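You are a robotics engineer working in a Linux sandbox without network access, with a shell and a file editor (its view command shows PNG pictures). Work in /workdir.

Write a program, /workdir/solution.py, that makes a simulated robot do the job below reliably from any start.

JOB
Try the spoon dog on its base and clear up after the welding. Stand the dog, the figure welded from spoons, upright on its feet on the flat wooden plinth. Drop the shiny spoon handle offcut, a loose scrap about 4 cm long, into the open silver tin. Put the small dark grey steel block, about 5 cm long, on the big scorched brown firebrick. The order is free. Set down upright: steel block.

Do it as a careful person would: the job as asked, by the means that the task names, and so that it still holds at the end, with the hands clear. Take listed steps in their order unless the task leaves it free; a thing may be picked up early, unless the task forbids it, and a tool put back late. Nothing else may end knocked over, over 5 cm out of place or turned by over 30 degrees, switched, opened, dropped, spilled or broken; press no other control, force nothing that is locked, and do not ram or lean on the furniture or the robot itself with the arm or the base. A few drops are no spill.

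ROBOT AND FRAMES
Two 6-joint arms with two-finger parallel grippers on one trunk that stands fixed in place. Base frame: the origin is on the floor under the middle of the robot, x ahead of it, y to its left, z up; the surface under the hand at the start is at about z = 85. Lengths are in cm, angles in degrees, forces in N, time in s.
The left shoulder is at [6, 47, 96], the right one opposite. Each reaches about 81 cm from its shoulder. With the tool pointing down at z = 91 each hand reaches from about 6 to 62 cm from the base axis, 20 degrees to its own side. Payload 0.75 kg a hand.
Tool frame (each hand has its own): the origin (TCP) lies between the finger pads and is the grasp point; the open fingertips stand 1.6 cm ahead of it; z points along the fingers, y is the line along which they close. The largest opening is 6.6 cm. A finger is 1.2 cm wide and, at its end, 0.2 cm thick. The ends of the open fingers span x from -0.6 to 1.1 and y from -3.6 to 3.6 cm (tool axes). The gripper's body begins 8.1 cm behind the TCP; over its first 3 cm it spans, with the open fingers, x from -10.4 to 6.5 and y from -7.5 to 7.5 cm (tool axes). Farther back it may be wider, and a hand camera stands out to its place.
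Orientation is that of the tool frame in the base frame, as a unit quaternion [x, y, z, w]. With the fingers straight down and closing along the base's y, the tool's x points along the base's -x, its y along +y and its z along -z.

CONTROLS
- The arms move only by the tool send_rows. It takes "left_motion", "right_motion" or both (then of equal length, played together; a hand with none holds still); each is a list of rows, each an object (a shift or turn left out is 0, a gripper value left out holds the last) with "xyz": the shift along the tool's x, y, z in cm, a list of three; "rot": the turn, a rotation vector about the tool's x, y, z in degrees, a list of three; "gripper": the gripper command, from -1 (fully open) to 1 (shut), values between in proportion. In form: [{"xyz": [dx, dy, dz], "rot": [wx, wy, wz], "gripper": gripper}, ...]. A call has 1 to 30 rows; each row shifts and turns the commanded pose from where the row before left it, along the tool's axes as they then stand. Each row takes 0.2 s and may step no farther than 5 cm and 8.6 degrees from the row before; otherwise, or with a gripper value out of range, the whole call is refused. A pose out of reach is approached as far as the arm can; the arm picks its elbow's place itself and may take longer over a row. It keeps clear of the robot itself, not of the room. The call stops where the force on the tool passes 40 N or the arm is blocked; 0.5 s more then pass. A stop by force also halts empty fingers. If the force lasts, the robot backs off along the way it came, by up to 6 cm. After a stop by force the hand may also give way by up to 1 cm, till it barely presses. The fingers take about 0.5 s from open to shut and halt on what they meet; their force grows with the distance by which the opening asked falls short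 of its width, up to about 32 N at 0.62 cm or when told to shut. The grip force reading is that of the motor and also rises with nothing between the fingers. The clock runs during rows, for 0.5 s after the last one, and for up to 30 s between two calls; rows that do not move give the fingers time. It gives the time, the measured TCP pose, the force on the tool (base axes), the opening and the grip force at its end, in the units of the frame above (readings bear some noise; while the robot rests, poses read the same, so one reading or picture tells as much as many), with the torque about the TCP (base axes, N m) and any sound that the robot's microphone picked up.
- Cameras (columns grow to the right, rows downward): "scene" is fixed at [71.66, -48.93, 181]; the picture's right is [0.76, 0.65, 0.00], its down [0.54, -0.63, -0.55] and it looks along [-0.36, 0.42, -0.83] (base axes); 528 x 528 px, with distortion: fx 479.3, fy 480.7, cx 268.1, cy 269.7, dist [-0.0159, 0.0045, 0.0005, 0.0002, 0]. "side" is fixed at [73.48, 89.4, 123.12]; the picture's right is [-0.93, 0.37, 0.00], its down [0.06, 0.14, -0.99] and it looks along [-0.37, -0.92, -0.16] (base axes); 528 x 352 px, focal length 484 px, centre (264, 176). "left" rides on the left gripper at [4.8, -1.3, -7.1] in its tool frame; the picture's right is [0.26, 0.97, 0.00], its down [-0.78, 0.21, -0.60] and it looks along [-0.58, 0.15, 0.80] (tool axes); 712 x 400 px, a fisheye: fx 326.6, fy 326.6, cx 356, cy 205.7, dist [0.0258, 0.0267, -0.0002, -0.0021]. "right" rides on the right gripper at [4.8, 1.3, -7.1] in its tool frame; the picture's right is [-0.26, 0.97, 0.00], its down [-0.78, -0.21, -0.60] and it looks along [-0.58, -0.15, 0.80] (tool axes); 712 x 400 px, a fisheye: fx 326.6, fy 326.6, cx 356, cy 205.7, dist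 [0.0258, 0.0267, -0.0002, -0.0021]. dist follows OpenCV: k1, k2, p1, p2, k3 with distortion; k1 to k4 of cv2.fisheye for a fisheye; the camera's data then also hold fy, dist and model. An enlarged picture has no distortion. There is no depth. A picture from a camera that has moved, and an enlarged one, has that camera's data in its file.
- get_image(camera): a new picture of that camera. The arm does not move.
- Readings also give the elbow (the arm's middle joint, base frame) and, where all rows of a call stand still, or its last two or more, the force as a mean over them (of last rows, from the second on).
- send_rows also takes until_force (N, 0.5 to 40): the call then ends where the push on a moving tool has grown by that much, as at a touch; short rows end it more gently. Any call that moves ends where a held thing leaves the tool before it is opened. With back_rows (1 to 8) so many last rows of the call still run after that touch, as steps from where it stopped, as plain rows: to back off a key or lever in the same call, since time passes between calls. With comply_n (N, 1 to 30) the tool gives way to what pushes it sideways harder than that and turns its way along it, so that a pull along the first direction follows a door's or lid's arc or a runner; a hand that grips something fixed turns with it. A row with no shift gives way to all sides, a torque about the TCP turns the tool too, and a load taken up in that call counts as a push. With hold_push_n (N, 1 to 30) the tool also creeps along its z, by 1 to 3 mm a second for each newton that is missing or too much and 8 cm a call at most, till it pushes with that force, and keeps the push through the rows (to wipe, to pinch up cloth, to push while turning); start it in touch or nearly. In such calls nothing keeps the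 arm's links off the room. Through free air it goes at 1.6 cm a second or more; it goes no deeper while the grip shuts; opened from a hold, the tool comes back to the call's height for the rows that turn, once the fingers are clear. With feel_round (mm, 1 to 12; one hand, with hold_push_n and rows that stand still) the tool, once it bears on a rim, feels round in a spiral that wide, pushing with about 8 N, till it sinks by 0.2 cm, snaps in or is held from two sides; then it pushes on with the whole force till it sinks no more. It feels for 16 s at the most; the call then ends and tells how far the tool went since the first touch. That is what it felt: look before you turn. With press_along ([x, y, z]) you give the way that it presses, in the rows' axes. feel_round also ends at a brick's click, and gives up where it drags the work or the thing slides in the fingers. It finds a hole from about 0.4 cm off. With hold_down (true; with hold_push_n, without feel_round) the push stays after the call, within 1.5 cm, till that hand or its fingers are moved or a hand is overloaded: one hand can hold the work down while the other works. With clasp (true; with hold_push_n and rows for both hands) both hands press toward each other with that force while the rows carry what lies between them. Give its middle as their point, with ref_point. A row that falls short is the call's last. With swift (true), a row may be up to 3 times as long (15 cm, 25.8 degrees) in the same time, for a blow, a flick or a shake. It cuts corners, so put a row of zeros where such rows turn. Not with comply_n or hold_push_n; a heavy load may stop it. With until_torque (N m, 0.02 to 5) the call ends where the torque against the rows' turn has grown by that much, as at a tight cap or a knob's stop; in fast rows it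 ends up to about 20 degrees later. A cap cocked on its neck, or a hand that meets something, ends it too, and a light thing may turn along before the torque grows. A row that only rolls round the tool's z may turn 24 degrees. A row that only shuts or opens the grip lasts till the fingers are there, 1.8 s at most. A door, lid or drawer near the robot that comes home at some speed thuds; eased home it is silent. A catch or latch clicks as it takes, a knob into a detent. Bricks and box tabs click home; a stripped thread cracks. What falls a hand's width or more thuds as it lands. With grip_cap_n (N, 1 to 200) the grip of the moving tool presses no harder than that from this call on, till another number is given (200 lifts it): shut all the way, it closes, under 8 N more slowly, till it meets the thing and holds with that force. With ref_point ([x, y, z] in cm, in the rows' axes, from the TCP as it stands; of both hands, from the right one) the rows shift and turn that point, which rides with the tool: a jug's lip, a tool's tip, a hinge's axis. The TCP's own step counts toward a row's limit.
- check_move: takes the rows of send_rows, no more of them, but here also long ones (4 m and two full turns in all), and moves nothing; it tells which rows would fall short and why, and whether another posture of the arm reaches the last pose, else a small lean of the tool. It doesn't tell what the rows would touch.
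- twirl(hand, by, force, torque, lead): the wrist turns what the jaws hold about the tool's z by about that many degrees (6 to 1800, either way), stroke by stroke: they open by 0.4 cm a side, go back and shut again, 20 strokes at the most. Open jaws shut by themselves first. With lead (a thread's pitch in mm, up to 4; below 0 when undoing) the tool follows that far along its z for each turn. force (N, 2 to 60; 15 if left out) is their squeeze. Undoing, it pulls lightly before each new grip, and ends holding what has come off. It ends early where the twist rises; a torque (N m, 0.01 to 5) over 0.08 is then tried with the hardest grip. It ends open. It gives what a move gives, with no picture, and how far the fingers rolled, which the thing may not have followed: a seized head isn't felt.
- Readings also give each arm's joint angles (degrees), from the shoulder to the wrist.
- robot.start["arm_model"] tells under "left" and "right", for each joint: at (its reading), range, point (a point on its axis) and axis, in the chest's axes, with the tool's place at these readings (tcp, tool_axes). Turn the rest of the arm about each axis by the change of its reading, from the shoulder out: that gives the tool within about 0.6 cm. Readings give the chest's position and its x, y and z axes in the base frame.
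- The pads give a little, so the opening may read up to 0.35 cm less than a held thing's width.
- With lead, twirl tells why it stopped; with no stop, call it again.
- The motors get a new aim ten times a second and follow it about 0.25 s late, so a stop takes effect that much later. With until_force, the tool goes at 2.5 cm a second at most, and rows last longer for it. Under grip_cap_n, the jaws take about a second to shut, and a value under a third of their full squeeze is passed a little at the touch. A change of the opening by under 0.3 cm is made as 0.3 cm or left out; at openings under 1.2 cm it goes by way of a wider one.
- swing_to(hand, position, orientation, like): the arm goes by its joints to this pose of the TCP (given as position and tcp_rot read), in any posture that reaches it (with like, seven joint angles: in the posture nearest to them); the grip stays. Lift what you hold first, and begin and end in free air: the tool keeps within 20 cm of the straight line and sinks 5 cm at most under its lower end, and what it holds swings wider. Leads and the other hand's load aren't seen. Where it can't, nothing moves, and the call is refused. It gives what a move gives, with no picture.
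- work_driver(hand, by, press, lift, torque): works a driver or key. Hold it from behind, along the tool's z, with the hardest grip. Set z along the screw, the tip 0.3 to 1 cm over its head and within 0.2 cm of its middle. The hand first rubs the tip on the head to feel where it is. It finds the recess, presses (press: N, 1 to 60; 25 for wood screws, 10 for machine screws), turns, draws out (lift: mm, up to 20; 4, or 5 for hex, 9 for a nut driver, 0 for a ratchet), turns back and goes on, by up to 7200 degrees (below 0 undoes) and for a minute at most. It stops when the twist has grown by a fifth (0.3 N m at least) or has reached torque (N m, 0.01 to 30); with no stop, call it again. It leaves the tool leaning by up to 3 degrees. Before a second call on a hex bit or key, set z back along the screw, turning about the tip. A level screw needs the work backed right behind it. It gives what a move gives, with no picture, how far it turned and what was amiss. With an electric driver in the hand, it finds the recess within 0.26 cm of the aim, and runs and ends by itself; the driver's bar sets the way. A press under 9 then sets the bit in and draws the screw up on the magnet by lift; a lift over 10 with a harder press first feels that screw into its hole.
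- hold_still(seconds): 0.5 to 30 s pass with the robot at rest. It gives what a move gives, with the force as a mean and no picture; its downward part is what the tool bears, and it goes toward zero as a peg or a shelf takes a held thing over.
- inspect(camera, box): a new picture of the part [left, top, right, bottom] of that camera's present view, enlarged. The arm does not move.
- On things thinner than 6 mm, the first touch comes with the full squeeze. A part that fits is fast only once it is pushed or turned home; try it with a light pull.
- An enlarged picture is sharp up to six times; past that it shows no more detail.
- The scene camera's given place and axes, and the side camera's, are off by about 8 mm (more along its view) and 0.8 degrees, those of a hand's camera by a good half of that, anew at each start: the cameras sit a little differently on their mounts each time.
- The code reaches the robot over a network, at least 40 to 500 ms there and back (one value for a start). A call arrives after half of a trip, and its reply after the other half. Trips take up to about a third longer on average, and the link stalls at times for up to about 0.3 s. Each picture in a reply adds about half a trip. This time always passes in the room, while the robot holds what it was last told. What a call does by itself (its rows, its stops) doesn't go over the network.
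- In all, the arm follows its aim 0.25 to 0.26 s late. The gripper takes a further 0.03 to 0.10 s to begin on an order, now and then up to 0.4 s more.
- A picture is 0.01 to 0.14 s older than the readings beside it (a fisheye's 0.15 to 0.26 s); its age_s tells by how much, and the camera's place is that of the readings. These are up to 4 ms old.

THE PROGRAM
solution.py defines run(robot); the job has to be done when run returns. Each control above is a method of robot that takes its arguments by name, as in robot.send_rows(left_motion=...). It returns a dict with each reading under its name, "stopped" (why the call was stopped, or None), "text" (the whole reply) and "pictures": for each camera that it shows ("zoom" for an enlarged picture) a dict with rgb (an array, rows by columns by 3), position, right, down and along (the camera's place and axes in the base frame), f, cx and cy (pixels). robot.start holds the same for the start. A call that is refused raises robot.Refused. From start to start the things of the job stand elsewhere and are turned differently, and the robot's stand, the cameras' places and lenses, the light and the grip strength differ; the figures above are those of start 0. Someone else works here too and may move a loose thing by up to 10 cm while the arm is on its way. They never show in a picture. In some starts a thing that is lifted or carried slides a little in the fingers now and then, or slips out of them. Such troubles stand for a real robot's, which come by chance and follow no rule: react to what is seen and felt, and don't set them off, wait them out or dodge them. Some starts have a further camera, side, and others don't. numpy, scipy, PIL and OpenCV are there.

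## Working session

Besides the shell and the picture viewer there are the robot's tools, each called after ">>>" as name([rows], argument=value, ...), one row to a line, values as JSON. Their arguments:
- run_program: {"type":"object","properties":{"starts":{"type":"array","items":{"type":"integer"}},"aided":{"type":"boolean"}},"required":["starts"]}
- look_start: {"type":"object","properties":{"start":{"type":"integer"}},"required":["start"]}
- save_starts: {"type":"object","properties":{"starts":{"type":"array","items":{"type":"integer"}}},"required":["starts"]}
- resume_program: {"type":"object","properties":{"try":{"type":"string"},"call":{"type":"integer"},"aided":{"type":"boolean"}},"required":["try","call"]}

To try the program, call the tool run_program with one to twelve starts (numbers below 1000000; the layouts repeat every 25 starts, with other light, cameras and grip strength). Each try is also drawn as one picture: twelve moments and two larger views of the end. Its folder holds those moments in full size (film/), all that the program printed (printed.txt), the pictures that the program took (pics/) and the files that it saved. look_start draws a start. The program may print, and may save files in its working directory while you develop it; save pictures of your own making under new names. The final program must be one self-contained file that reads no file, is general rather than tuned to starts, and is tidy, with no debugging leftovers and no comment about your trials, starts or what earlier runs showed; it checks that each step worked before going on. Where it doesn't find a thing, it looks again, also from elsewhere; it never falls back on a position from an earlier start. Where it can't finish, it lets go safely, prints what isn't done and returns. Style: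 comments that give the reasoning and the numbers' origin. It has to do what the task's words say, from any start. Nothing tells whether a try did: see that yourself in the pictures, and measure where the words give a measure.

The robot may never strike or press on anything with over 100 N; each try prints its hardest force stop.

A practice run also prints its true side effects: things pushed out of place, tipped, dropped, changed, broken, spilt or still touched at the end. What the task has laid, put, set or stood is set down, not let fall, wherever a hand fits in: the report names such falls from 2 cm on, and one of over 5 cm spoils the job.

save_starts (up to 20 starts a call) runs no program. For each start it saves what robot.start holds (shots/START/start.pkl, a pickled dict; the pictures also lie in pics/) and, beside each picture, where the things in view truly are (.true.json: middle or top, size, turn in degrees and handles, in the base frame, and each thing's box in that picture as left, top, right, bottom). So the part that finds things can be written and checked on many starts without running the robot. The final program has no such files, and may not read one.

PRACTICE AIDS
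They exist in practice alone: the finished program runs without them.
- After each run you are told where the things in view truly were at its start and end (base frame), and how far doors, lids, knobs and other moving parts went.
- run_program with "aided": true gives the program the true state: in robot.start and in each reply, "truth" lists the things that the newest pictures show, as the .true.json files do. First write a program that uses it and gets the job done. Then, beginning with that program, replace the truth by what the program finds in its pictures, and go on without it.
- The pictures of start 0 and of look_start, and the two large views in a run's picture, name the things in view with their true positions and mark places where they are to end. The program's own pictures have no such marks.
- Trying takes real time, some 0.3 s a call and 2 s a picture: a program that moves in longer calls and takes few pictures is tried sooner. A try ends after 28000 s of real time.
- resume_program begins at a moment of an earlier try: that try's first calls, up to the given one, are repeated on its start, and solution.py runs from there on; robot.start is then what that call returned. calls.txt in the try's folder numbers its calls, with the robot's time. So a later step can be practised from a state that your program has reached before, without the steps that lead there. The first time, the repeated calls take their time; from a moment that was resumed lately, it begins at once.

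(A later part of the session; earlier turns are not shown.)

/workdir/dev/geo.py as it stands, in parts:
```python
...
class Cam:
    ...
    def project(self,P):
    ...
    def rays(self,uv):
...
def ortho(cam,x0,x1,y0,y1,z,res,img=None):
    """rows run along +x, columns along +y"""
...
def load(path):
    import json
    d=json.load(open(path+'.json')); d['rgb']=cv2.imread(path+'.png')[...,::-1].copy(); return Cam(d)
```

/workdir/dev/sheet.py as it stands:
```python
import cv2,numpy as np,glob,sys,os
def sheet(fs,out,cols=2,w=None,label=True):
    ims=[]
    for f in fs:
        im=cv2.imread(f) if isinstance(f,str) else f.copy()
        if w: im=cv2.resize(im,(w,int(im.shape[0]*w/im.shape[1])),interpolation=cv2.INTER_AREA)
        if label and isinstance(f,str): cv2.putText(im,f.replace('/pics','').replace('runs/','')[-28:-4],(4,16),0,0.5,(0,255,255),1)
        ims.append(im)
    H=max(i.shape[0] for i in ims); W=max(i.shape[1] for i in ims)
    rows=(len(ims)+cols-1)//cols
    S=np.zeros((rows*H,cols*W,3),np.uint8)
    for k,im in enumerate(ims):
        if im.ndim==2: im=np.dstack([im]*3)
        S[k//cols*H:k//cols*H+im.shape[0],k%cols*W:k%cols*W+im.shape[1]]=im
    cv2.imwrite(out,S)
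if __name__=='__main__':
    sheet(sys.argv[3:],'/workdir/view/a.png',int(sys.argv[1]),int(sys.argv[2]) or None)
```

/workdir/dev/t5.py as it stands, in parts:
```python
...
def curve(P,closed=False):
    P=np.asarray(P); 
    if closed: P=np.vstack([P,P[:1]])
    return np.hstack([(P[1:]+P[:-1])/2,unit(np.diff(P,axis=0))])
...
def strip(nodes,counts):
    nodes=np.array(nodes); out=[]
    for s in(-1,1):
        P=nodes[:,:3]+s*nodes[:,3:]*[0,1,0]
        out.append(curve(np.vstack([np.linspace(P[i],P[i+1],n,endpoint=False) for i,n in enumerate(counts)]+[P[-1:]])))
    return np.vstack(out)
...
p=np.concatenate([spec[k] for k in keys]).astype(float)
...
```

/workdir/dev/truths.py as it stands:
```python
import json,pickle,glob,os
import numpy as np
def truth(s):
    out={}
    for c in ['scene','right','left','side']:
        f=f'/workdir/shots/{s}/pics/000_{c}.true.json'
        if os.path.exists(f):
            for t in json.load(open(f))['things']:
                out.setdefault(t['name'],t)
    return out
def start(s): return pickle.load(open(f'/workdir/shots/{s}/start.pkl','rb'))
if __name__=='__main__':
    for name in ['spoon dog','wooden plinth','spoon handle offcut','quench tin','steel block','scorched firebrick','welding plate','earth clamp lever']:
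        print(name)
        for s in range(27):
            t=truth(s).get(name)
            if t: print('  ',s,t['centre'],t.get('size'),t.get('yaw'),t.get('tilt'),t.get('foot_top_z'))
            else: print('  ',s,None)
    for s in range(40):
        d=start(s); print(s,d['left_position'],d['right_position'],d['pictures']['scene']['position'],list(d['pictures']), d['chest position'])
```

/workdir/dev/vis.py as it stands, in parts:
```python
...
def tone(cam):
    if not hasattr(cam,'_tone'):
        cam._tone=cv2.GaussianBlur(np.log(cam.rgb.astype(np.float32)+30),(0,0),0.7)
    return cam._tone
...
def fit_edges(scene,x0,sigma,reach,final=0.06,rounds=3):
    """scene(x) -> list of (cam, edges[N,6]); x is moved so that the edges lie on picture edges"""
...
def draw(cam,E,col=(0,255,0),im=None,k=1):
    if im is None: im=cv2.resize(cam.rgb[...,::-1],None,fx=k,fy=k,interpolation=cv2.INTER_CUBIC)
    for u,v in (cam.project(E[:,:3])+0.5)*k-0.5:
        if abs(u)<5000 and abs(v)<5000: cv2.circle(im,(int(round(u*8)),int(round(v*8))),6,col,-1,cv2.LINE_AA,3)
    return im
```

View /workdir/view/a.png

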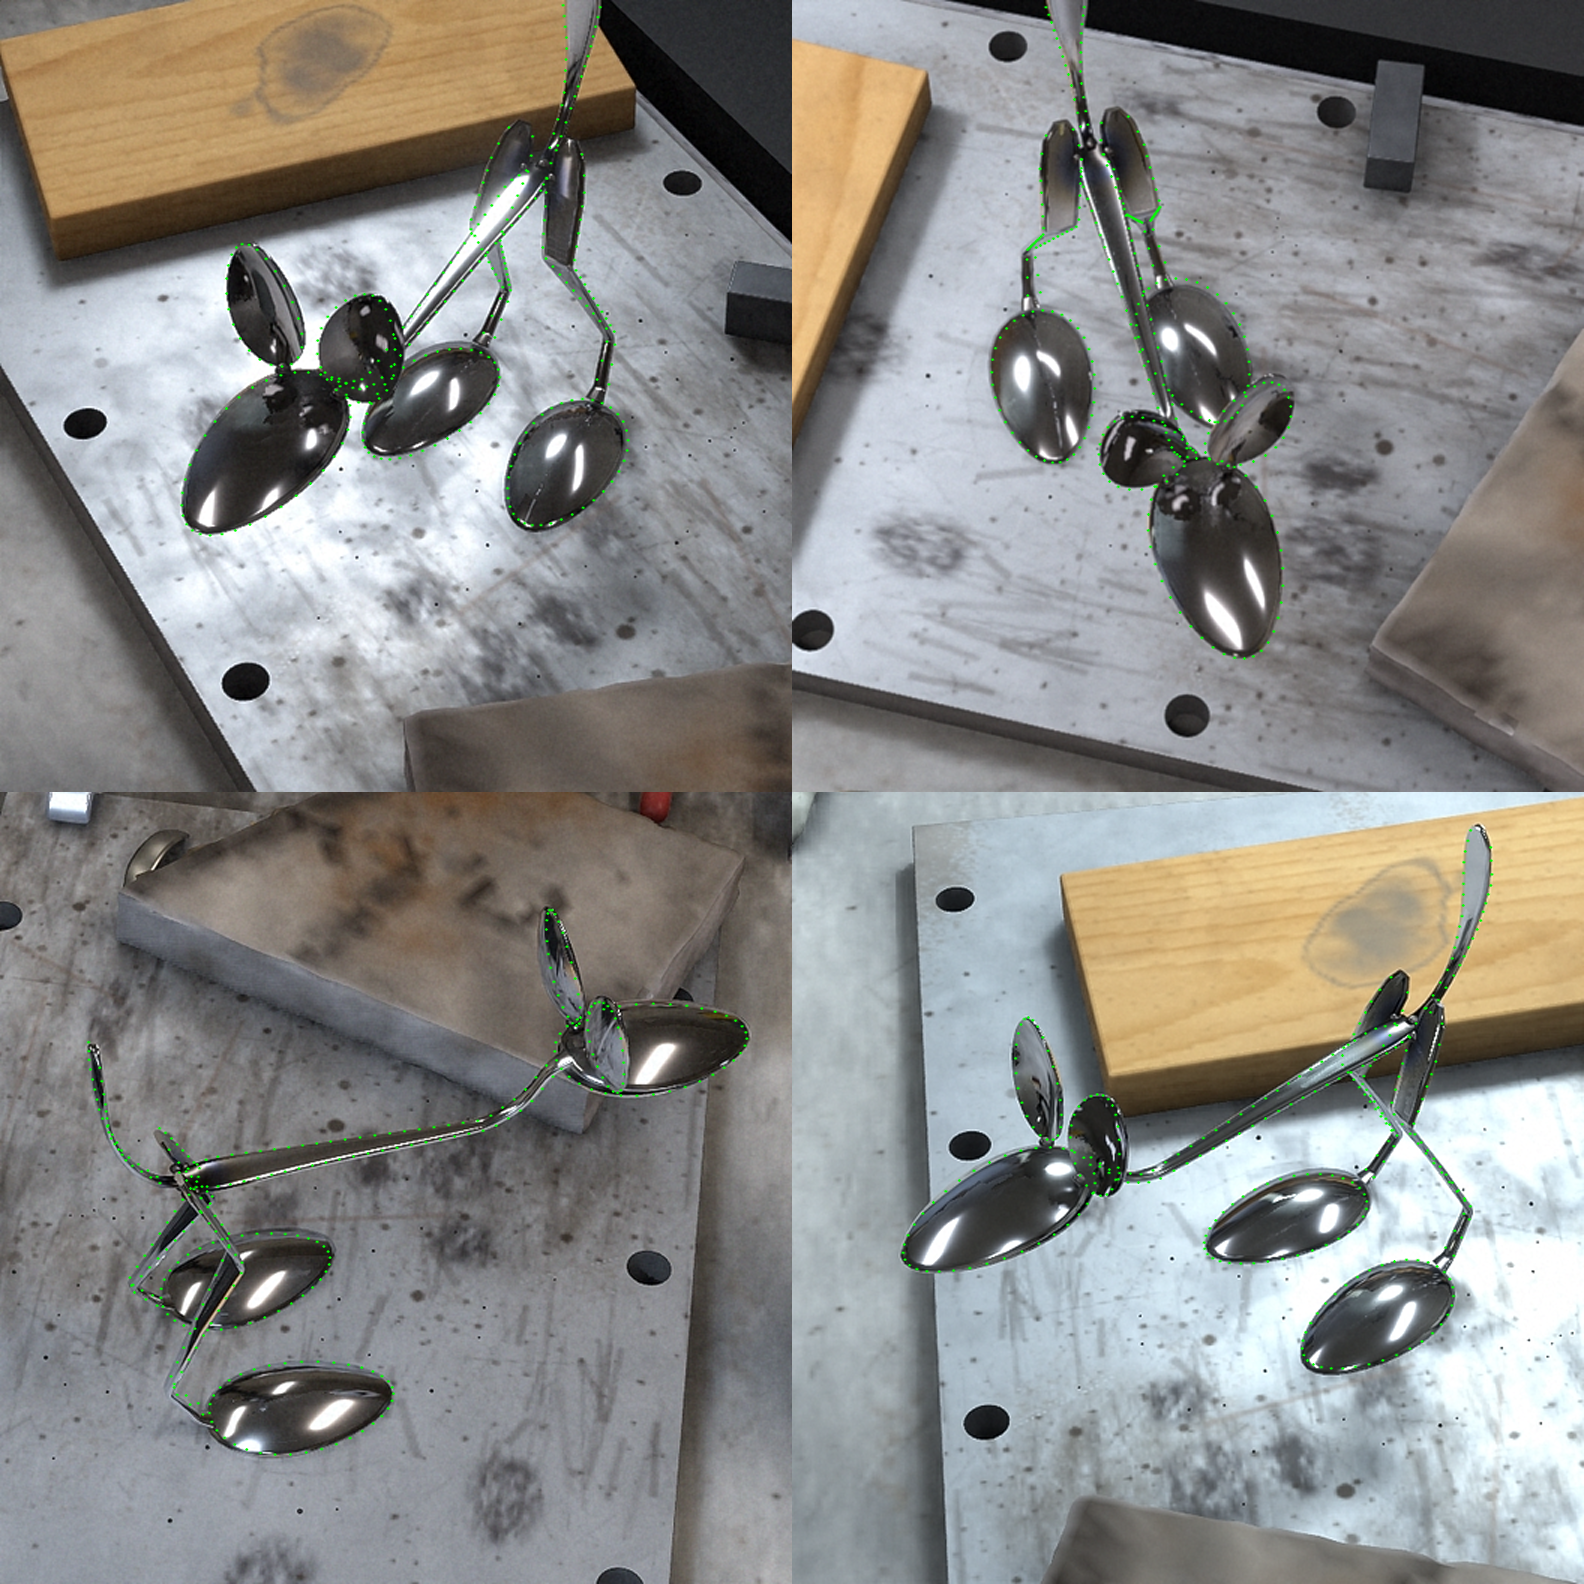

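```bash
cd /workdir
cat > dev/reg.py <<'E'
from vis import *
from scipy.optimize import least_squares
def texture(cam,box,z,res,mask=None):
    g=tone(cam).mean(2) if mask is None else np.where(mask,tone(cam).mean(2),np.nan).astype(np.float32)
    im,ok=ortho(cam,*box,z,res,g); ok&=np.isfinite(im)
    im=np.where(ok,im,0).astype(np.float32); w=ok.astype(np.float32)
    blur=lambda a,s: cv2.GaussianBlur(a,(0,0),s/res)
    band=blur(im,0.08)/blur(w,0.08).clip(1e-3)-blur(im,0.6)/blur(w,0.6).clip(1e-3)
    band=np.tanh(band/0.12)*w
    return band,w
def finger_mask(cam):
    g=cv2.GaussianBlur(cam.rgb.max(2),(0,0),2)
    dark=cv2.morphologyEx((g<85).astype(np.uint8),cv2.MORPH_OPEN,np.ones((9,9)))
    n,lab=cv2.connectedComponents(dark)
    keep=np.isin(lab,[k for k in np.unique(lab[-3:]) if k])
    return cv2.dilate(keep.astype(np.uint8),np.ones((9,9)))==0
def matches(ref,cam,box,z,res,half,reach,mask):
    b,wb=texture(cam,box,z,res,mask); a,wa=ref
    h,r=int(half/res),int(reach/res); b=np.pad(b,r); wbp=np.pad(wb,r)
    out=[]
    for i in range(h,a.shape[0]-h,h):
        for j in range(h,a.shape[1]-h,h):
            if wa[i-h:i+h+1,j-h:j+h+1].mean()<0.8: continue
            win=np.s_[i-h:i+h+2*r+1,j-h:j+h+2*r+1]
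            if wbp[win].mean()<0.5: continue
            m=cv2.matchTemplate(b[win]+np.random.default_rng(0).normal(0,0.01,b[win].shape).astype(np.float32),a[i-h:i+h+1,j-h:j+h+1],cv2.TM_CCOEFF_NORMED)
            _,top,_,(v,u)=cv2.minMaxLoc(m)
            if top<0.35 or not(0<u<2*r and 0<v<2*r): continue
            du=(m[u+1,v]-m[u-1,v])/(4*top-2*m[u+1,v]-2*m[u-1,v]+1e-9); dv=(m[u,v+1]-m[u,v-1])/(4*top-2*m[u,v+1]-2*m[u,v-1]+1e-9)
            P=np.array([box[0]+i*res,box[2]+j*res,z]); out.append(np.r_[P,cam.rays(cam.project(P+[(u+du-r)*res,(v+dv-r)*res,0]))@cam.R,top])
    return np.array(out).reshape(-1,7)
def turned(c,x,pivot):
    import copy
    o=copy.copy(c); Q=Rot.from_rotvec(x[3:6]).as_matrix(); o.R=Q@c.R; o.p=pivot+Q@(c.p-pivot)+x[:3]; return o
def register(ref,cam,pivot,box,z,res,sigma=np.array([1.5,1.5,1.5,.07,.07,.07]),verbose=False):
    mask=finger_mask(cam); tone(cam); x=np.zeros(6); rng=np.random.default_rng(0)
    for half,reach,tol in((2.0,5,0.4),(1.6,1.5,0.2),(1.3,0.6,0.1)):
        M=matches(ref,turned(cam,x,pivot),box,z,res,half,reach,mask)
        if len(M)<6: return None,0
        def err(x):
            c=turned(cam,x,pivot); d=M[:,3:6]@c.R.T
            return (c.p+d*((M[:,2]-c.p[2])/np.minimum(d[:,2],-0.05))[:,None]-M[:,:3])[:,:2]
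        if reach>2:
            e=err(x); J=np.stack([(err(x+1e-4*k)-e)/1e-4 for k in np.eye(6)],-1); best=-1
            for _ in range(400):
                i=rng.choice(len(M),3,replace=False,p=M[:,6]**3/(M[:,6]**3).sum()); A=J[i].reshape(6,6)/0.25
                d=np.linalg.solve(A.T@A+np.diag(sigma**-2.),-A.T@e[i].ravel()/0.25)
                s=(M[:,6]*np.exp(-((e+J@d)**2).sum(1)/2/tol**2)).sum()-0.1*((d/sigma)**2).sum()
                if s>best: best,xb=s,d
            x=xb
        for _ in range(8):
            e=err(x); J=np.stack([(err(x+1e-4*k)-e)/1e-4 for k in np.eye(6)],-1)
            w=M[:,6]**2/(1+(e**2).sum(1)/tol**2)**2/tol**2
            H=np.einsum('n,nai,naj->ij',w,J,J)+np.diag(sigma**-2.)
            x=x-np.linalg.solve(H,np.einsum('n,nai,na->i',w,J,e)+x/sigma**2)
        good=np.linalg.norm(err(x),axis=1)<1.5*tol
        if verbose: print('    ',len(M),good.sum(),np.round(x[:3],2),np.round(np.degrees(x[3:]),2))
    register.M=M[good]; register.sd=np.sqrt(np.diag(np.linalg.inv(H)))
    return x,good.sum()
def reference(cams,pc,res=0.08):
    box=(pc[0]-15.4,pc[0]+15.4,pc[1]-28.6,pc[1]+28.6)
    T=[texture(c,box,87,res) for c in cams]; w=sum(t[1] for t in T)
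    return (sum(t[0] for t in T)/w.clip(1),w.clip(0,1)),box,87,res
E
cat > dev/t6.py <<'E'
import sys; sys.path.insert(0,'dev')
from reg import *
from sheet import sheet
import pickle,glob,time
cal=pickle.load(open('dev/cal.pkl','rb'))
cams,pc,_=cal[(0,1)]
ref,box,z,res=reference(cams,pc)
L=pickle.load(open('runs/004_start0/log.pkl','rb'))
hold=[r for t,r,c in L if 'hold' in t]
fs=sorted(glob.glob('runs/004_start0/pics/*right.png'))[1:]
ims=[]
for f,r in zip(fs,hold):
    c=load(f[:-4]); tcp=np.array(r['right_position']); t=time.time()
    x,n=register(ref,c,tcp,box,z,res)
    if x is None: print(f[-13:],'none'); continue
    Rt=Rot.from_quat(r['right_tcp_rot'])
    print(f[-13:-10],tcp,r['right_joint angles'],'n',n,'dp',np.round(x[:3],2),'dr',np.round(np.degrees(x[3:]),1),'tool',np.round(Rt.inv().apply(np.degrees(x[3:])),1),'sd',register.sd[:3].max().round(2),np.degrees(register.sd[3:].max()).round(2),round(time.time()-t,1))
    ims.append(draw(turned(c,x,tcp),register.M,(0,0,255)))
sheet([cv2.cvtColor((ref[0]*127+128).astype(np.uint8),cv2.COLOR_GRAY2BGR)]+ims[3:4]+ims[8:10],'view/a.png',2)
E
python3 dev/t6.py
```

```text
009 [ 30.2  -18.   111.34] [50.1, 5.5, 0.0, 72.9, 0.1, 102.8, 49.8] n 265 dp [ 0.34  0.93 -0.38] dr [-0.  -2.7  3.5] tool [ 0.1 -2.7 -3.5] sd 0.05 0.1 0.9
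012 [ 29.97 -27.83 111.65] [38.6, -8.6, 0.0, 88.9, 0.1, 100.6, 38.5] n 232 dp [-1.02  1.39 -2.15] dr [-1.  -2.9  3.9] tool [ 1.  -2.9 -3.9] sd 0.06 0.14 1.0
016 [ 29.68 -18.32 112.18] [50.4, 3.5, 0.0, 73.9, 0.1, 102.3, 50.1] n 270 dp [ 0.39  0.9  -0.36] dr [-0.1 -2.7  3.5] tool [ 0.1 -2.6 -3.5] sd 0.05 0.1 0.9
019 [ 30.08 -27.77 111.53] [38.5, -8.5, 0.0, 89.0, 0.1, 100.2, -1.2] n 240 dp [ 0.05  0.49 -0.64] dr [-0.3 -3.   3.6] tool [ 2.2 -2.1 -3.6] sd 0.06 0.14 0.8
023 [ 30.13 -27.88 100.37] [38.3, -9.0, 0.0, 110.9, 0.1, 77.4, -1.5] n 197 dp [ 0.06  0.62 -0.49] dr [-0.6 -3.   4.5] tool [ 2.3 -1.9 -4.6] sd 0.05 0.11 0.7
027 [ 39.88 -28.17  95.36] [28.9, 8.3, 0.0, 100.0, 0.3, 71.5, -11.2] n 174 dp [-0.13  0.64 -0.46] dr [-1.  -2.9  4.7] tool [ 2.6 -1.5 -4.7] sd 0.03 0.11 0.5
030 [ 30.   -27.76 111.35] [38.5, -8.4, 0.0, 89.3, 0.3, 100.1, -1.5] n 236 dp [ 0.08  0.48 -0.64] dr [-0.3 -2.9  3.7] tool [ 2.1 -2.  -3.6] sd 0.07 0.16 0.8
034 [ 31.48 -11.87 114.35] [54.0, 28.3, 0.0, 32.6, 0.2, 125.6, 3.4] n 292 dp [-0.29  0.95 -0.49] dr [ 0.3 -2.3  2.8] tool [ 1.9 -1.7 -2.6] sd 0.1 0.2 0.9
037 [ 32.75   1.77 110.18] [62.9, 20.0, 0.0, 60.2, -4.9, 69.1, 7.4] n 70 dp [-1.93  1.96 -1.83] dr [ 0.6 -3.5  4. ] tool [ 0.1 -2.6 -4.7] sd 0.23 0.45 0.3
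041 [26.79 -1.74 99.97] [67.5, 14.1, 0.0, 85.8, -6.2, 59.2, 13.9] n 221 dp [-0.61  1.19 -0.11] dr [-0.2 -3.8  4.1] tool [ 1.5 -2.1 -5. ] sd 0.04 0.12 0.6
045 [29.02  1.01 95.61] [66.2, 21.6, 0.0, 83.2, -6.2, 52.8, 13.3] n 165 dp [-0.66  1.16 -0.13] dr [-0.2 -3.9  4.3] tool [ 1.4 -2.1 -5.2] sd 0.04 0.16 0.5
048 [ 32.43   1.64 109.65] [63.2, 19.1, 0.0, 62.6, -5.1, 67.5, 8.0] n 73 dp [-1.98  2.08 -1.89] dr [ 0.4 -3.6  4. ] tool [ 0.3 -2.4 -4.8] sd 0.2 0.4 0.3
052 [ 28.94 -24.06 113.01] [45.0, -7.1, 0.0, 84.7, 0.1, 99.7, 48.8] n 246 dp [-1.05  1.64 -1.93] dr [-0.8 -2.9  3.8] tool [ 0.5 -2.8 -3.9] sd 0.07 0.12 0.9
```

View /workdir/view/a.png

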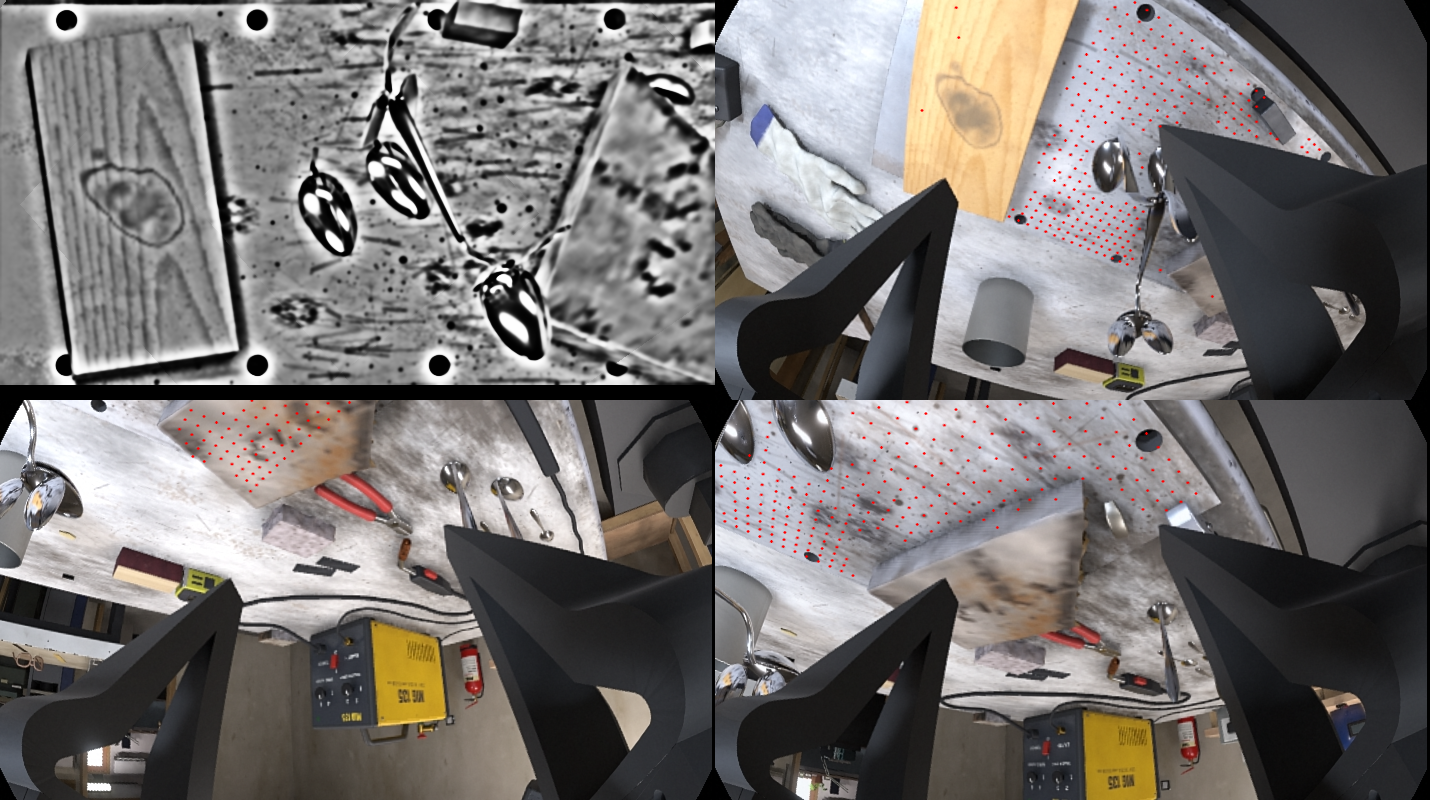

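```bash
cd /workdir; cat > dev/t7.py <<'E'
import sys; sys.path.insert(0,'dev')
from vis import *
from sheet import sheet
from truths import *
ims=[]
for h in ('right','left'):
    acc=0
    for s in range(40):
        d=start(s); c=Cam(d['pictures'][h]); acc=acc+c.rgb.astype(float)
        if s<4:
            R=Rot.from_quat(d[h+'_tcp_rot']); print(h,s,R.inv().apply(c.p-d[h+'_position']).round(2),R.inv().apply(c.R.T).round(3).tolist(),c.f,c.c,c.dist)
    ims.append((acc/40).astype(np.uint8)[...,::-1])
    ims.append(np.hstack([np.vstack([cv2.resize(start(s)['pictures'][h]['rgb'][100:233,200:520,::-1],(356,133)) for s in ss]) for ss in((1,2,4),(5,7,9))]))
sheet(ims,'view/a.png',2)
E
python3 dev/t7.py
```

```text
right 0 [ 4.8   1.29 -7.  ] [[-0.256, 0.967, -0.002], [-0.775, -0.207, -0.598], [-0.578, -0.152, 0.802]] [326.6 326.6] [356.  205.7] [ 0.0258  0.0267 -0.0002 -0.0021]
right 1 [ 4.59  1.27 -6.69] [[-0.256, 0.967, -0.0], [-0.775, -0.205, -0.597], [-0.577, -0.152, 0.802]] [326.6 326.6] [356.  205.7] [ 0.0258  0.0267 -0.0002 -0.0021]
right 2 [ 4.78  1.3  -7.02] [[-0.255, 0.967, 0.001], [-0.777, -0.204, -0.595], [-0.576, -0.152, 0.803]] [326.6 326.6] [356.  205.7] [ 0.0258  0.0267 -0.0002 -0.0021]
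right 3 [ 4.74  1.25 -7.  ] [[-0.257, 0.966, 0.0], [-0.775, -0.206, -0.597], [-0.577, -0.154, 0.802]] [326.6 326.6] [356.  205.7] [ 0.0258  0.0267 -0.0002 -0.0021]
left 0 [ 4.78 -1.26 -7.17] [[0.255, 0.967, 0.001], [-0.776, 0.205, -0.596], [-0.577, 0.152, 0.803]] [326.6 326.6] [356.  205.7] [ 0.0258  0.0267 -0.0002 -0.0021]
left 1 [ 4.81 -1.24 -7.18] [[0.254, 0.967, 0.001], [-0.775, 0.205, -0.597], [-0.578, 0.151, 0.802]] [326.6 326.6] [356.  205.7] [ 0.0258  0.0267 -0.0002 -0.0021]
left 2 [ 4.77 -1.25 -7.19] [[0.257, 0.966, 0.002], [-0.776, 0.208, -0.595], [-0.576, 0.152, 0.803]] [326.6 326.6] [356.  205.7] [ 0.0258  0.0267 -0.0002 -0.0021]
left 3 [ 4.74 -1.26 -7.19] [[0.256, 0.967, -0.001], [-0.776, 0.205, -0.597], [-0.577, 0.154, 0.802]] [326.6 326.6] [356.  205.7] [ 0.0258  0.0267 -0.0002 -0.0021]
```

View /workdir/view/a.png

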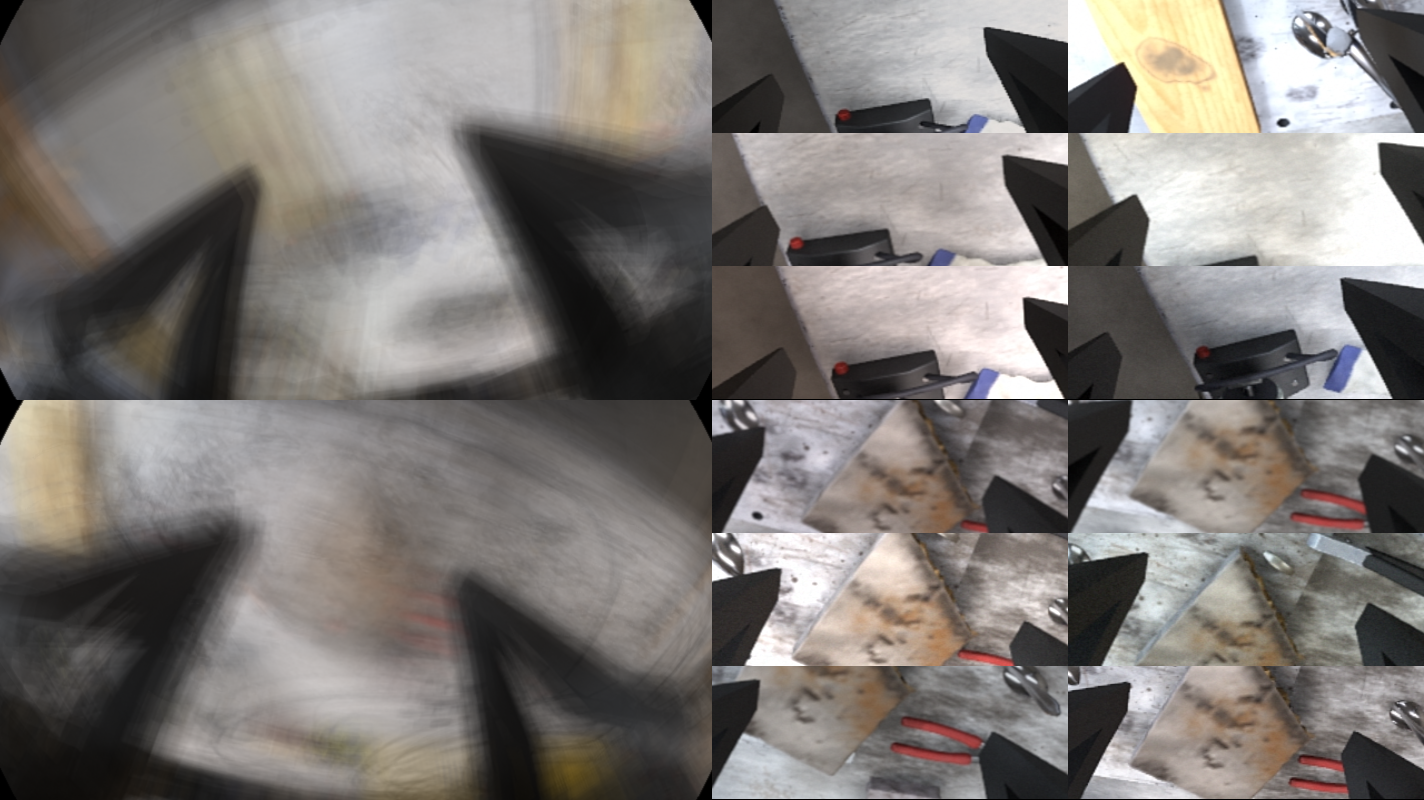

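```bash
cd /workdir
cat > dev/t8.py <<'E'
import sys; sys.path.insert(0,'dev')
from vis import *
from sheet import sheet
import pickle
cal=pickle.load(open('dev/cal.pkl','rb'))
ims=[]
def grid(im,x0,y0,res,step):
    for k in range(-40,41):
        i=int(round((k*step-x0)/res)); j=int(round((k*step-y0)/res))
        if 0<=i<im.shape[0]: im[i,::3]=(0,255,255); cv2.putText(im,str(k*step),(0,i),0,0.4,(0,255,255))
        if 0<=j<im.shape[1]: im[::3,j]=(0,255,255); cv2.putText(im,str(k*step),(j,10),0,0.4,(0,255,255))
    return im
for s in (8,19,0):
    cams,pc,_=cal[(s,1)]; c=cams[2]; b=pc+[3.15,22.1,0]
    im,_=ortho(c,b[0]-15,b[0]+15,b[1]-13,b[1]+13,89.9,0.05); ims.append(grid(im[...,::-1].copy(),-15,-13,0.05,5))
for s in (6,19,28):
    cams,pc,_=cal[(s,1)]; c=cams[2]; b=pc+[-8.35,24.8,0]
    im,_=ortho(c,b[0]-6,b[0]+6,b[1]-5.2,b[1]+5.2,87.5,0.02); ims.append(grid(im[...,::-1].copy(),-6,-5.2,0.02,2))
sheet(ims,'view/a.png',3)
E
python3 dev/t8.py
```

```text
(no output)
```

View /workdir/view/a.png

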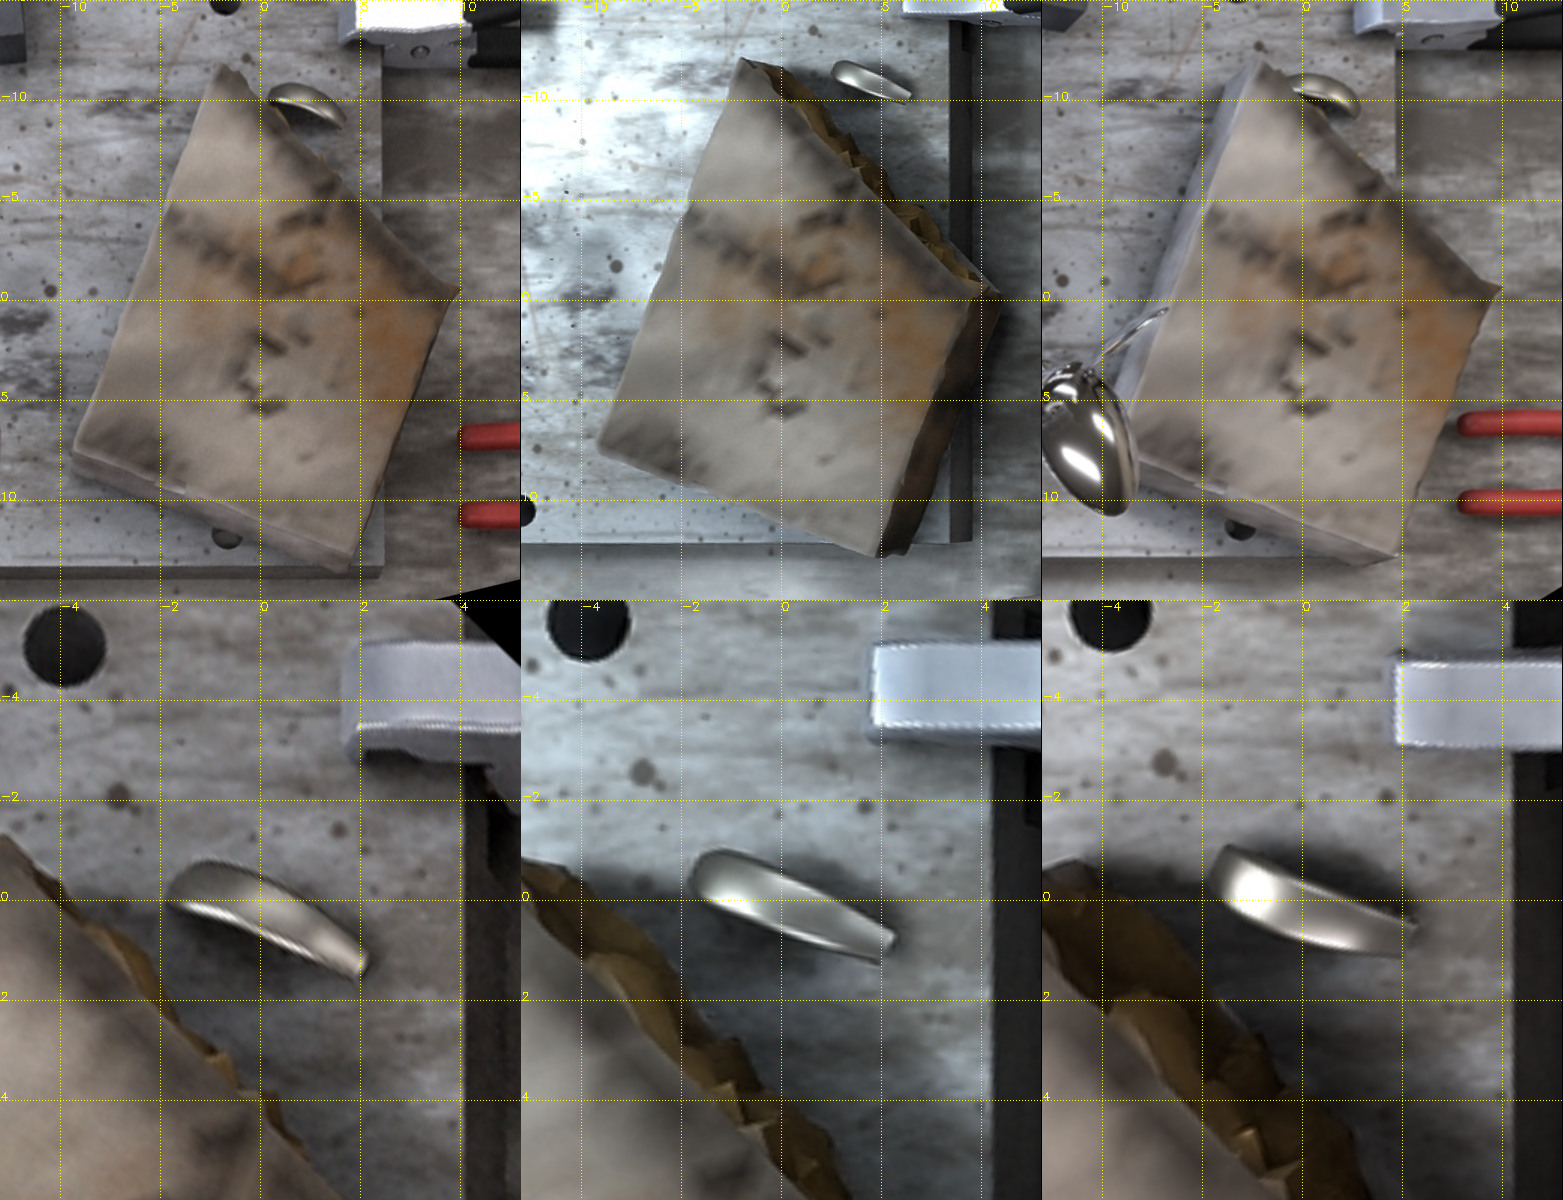

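```bash
cd /workdir; cat > dev/t9.py <<'E'
import sys; sys.path.insert(0,'dev')
from vis import *
from sheet import sheet
import pickle
exec(open('dev/t5.py').read().split('spec=dict')[0].split("cal=pickle")[1].split('\n',1)[1])
cal=pickle.load(open('dev/cal.pkl','rb'))
def place(E,x):
    Q=Rot.from_euler('z',x[3]).as_matrix(); return np.hstack([E[:,:3]@Q.T+x[:3],E[:,3:]@Q.T])
U=[-1.3,-0.3,1.0]
def off(p):
    n=np.array([[p[0],0,p[1],p[2]],[U[0],0,p[3],p[4]],[U[1],0,p[5],p[6]],[U[2],0,p[7],p[8]],[p[9],0,p[10],p[11]]])
    ends=[curve(np.linspace(n[i,:3]-[0,n[i,3],0],n[i,:3]+[0,n[i,3],0],4)) for i in(0,-1)]
    return np.vstack([strip(n,[4,4,5,5])]+ends)
p=np.array([-2,.15,.35,.7,.55,1,.5,.75,.4,2.1,.1,.3])
views=[(k,v[0][2],np.r_[v[1]+[-8.35,24.8,0],np.radians(68)]) for k,v in cal.items() if k in((6,1),(13,1),(19,1),(28,1),(8,1),(6,5),(8,5),(19,5),(28,5))]
for it in range(4):
    E=off(p)
    for i,(k,c,x) in enumerate(views):
        x2,m,r=fit_edges(lambda y:[(c,place(E,y))],x,[.1,.1,.02,.01],0.3); views[i]=(k,c,x2)
        if it==3: print(k,np.round(x2[:3]-cal[k][1],2),np.round(np.degrees(x2[3]),1),m.mean().round(3))
    p,m,r=fit_edges(lambda q:[(c,place(off(q),x)) for k,c,x in views],p,np.ones(len(p))*0.2,0.25,final=0.03)
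print(p.round(2))
ims=[]
for k,c,x in views:
    u,v=(c.project(x[:3])*4).astype(int); ims.append(draw(c,place(off(p),x),k=4)[max(0,v-120):v+120,max(0,u-170):u+170])
sheet(ims,'view/a.png',3)
B=np.array([(-11.9,-2.0),(-0.3,9.5),(12.8,4.7),(7.6,-9.2)])
def brick(q):
    P=np.c_[q[:8].reshape(4,2),np.ones(4)*q[8]]
    return np.vstack([curve(np.linspace(P[i],P[(i+1)%4],20)) for i in range(4)])
q,m,r=fit_edges(lambda q:[(v[0][2],place(brick(q),np.r_[v[1]+[3.15,22.1,0],0])) for k,v in cal.items() if k[1]==1],np.r_[B.ravel(),2.9],np.ones(9)*.3,0.5)
print(q.round(2))
E
python3 dev/t9.py
```

```text
(6, 1) [-8.080e+00  2.474e+01 -1.000e-02] 67.8 0.529
(6, 5) [-8.3  24.85  0.  ] 68.1 0.526
(8, 1) [-8.15 24.79 -0.  ] 68.3 0.494
(8, 5) [-8.310e+00  2.474e+01  1.000e-02] 68.0 0.643
(13, 1) [-8.16 24.77 -0.  ] 67.3 0.486
(19, 1) [-8.32 24.78  0.  ] 67.5 0.529
(19, 5) [-8.22 24.77 -0.  ] 67.3 0.464
(28, 1) [-8.3  24.84 -0.  ] 67.7 0.529
(28, 5) [-8.23 24.72  0.  ] 68.1 0.448
[-2.18  0.03  0.24  0.66  0.53  0.99  0.57  0.68  0.5   2.1   0.2   0.34]
[-12.24  -1.97  -0.27   9.54  12.86   4.5    7.56  -9.42   2.85]
```

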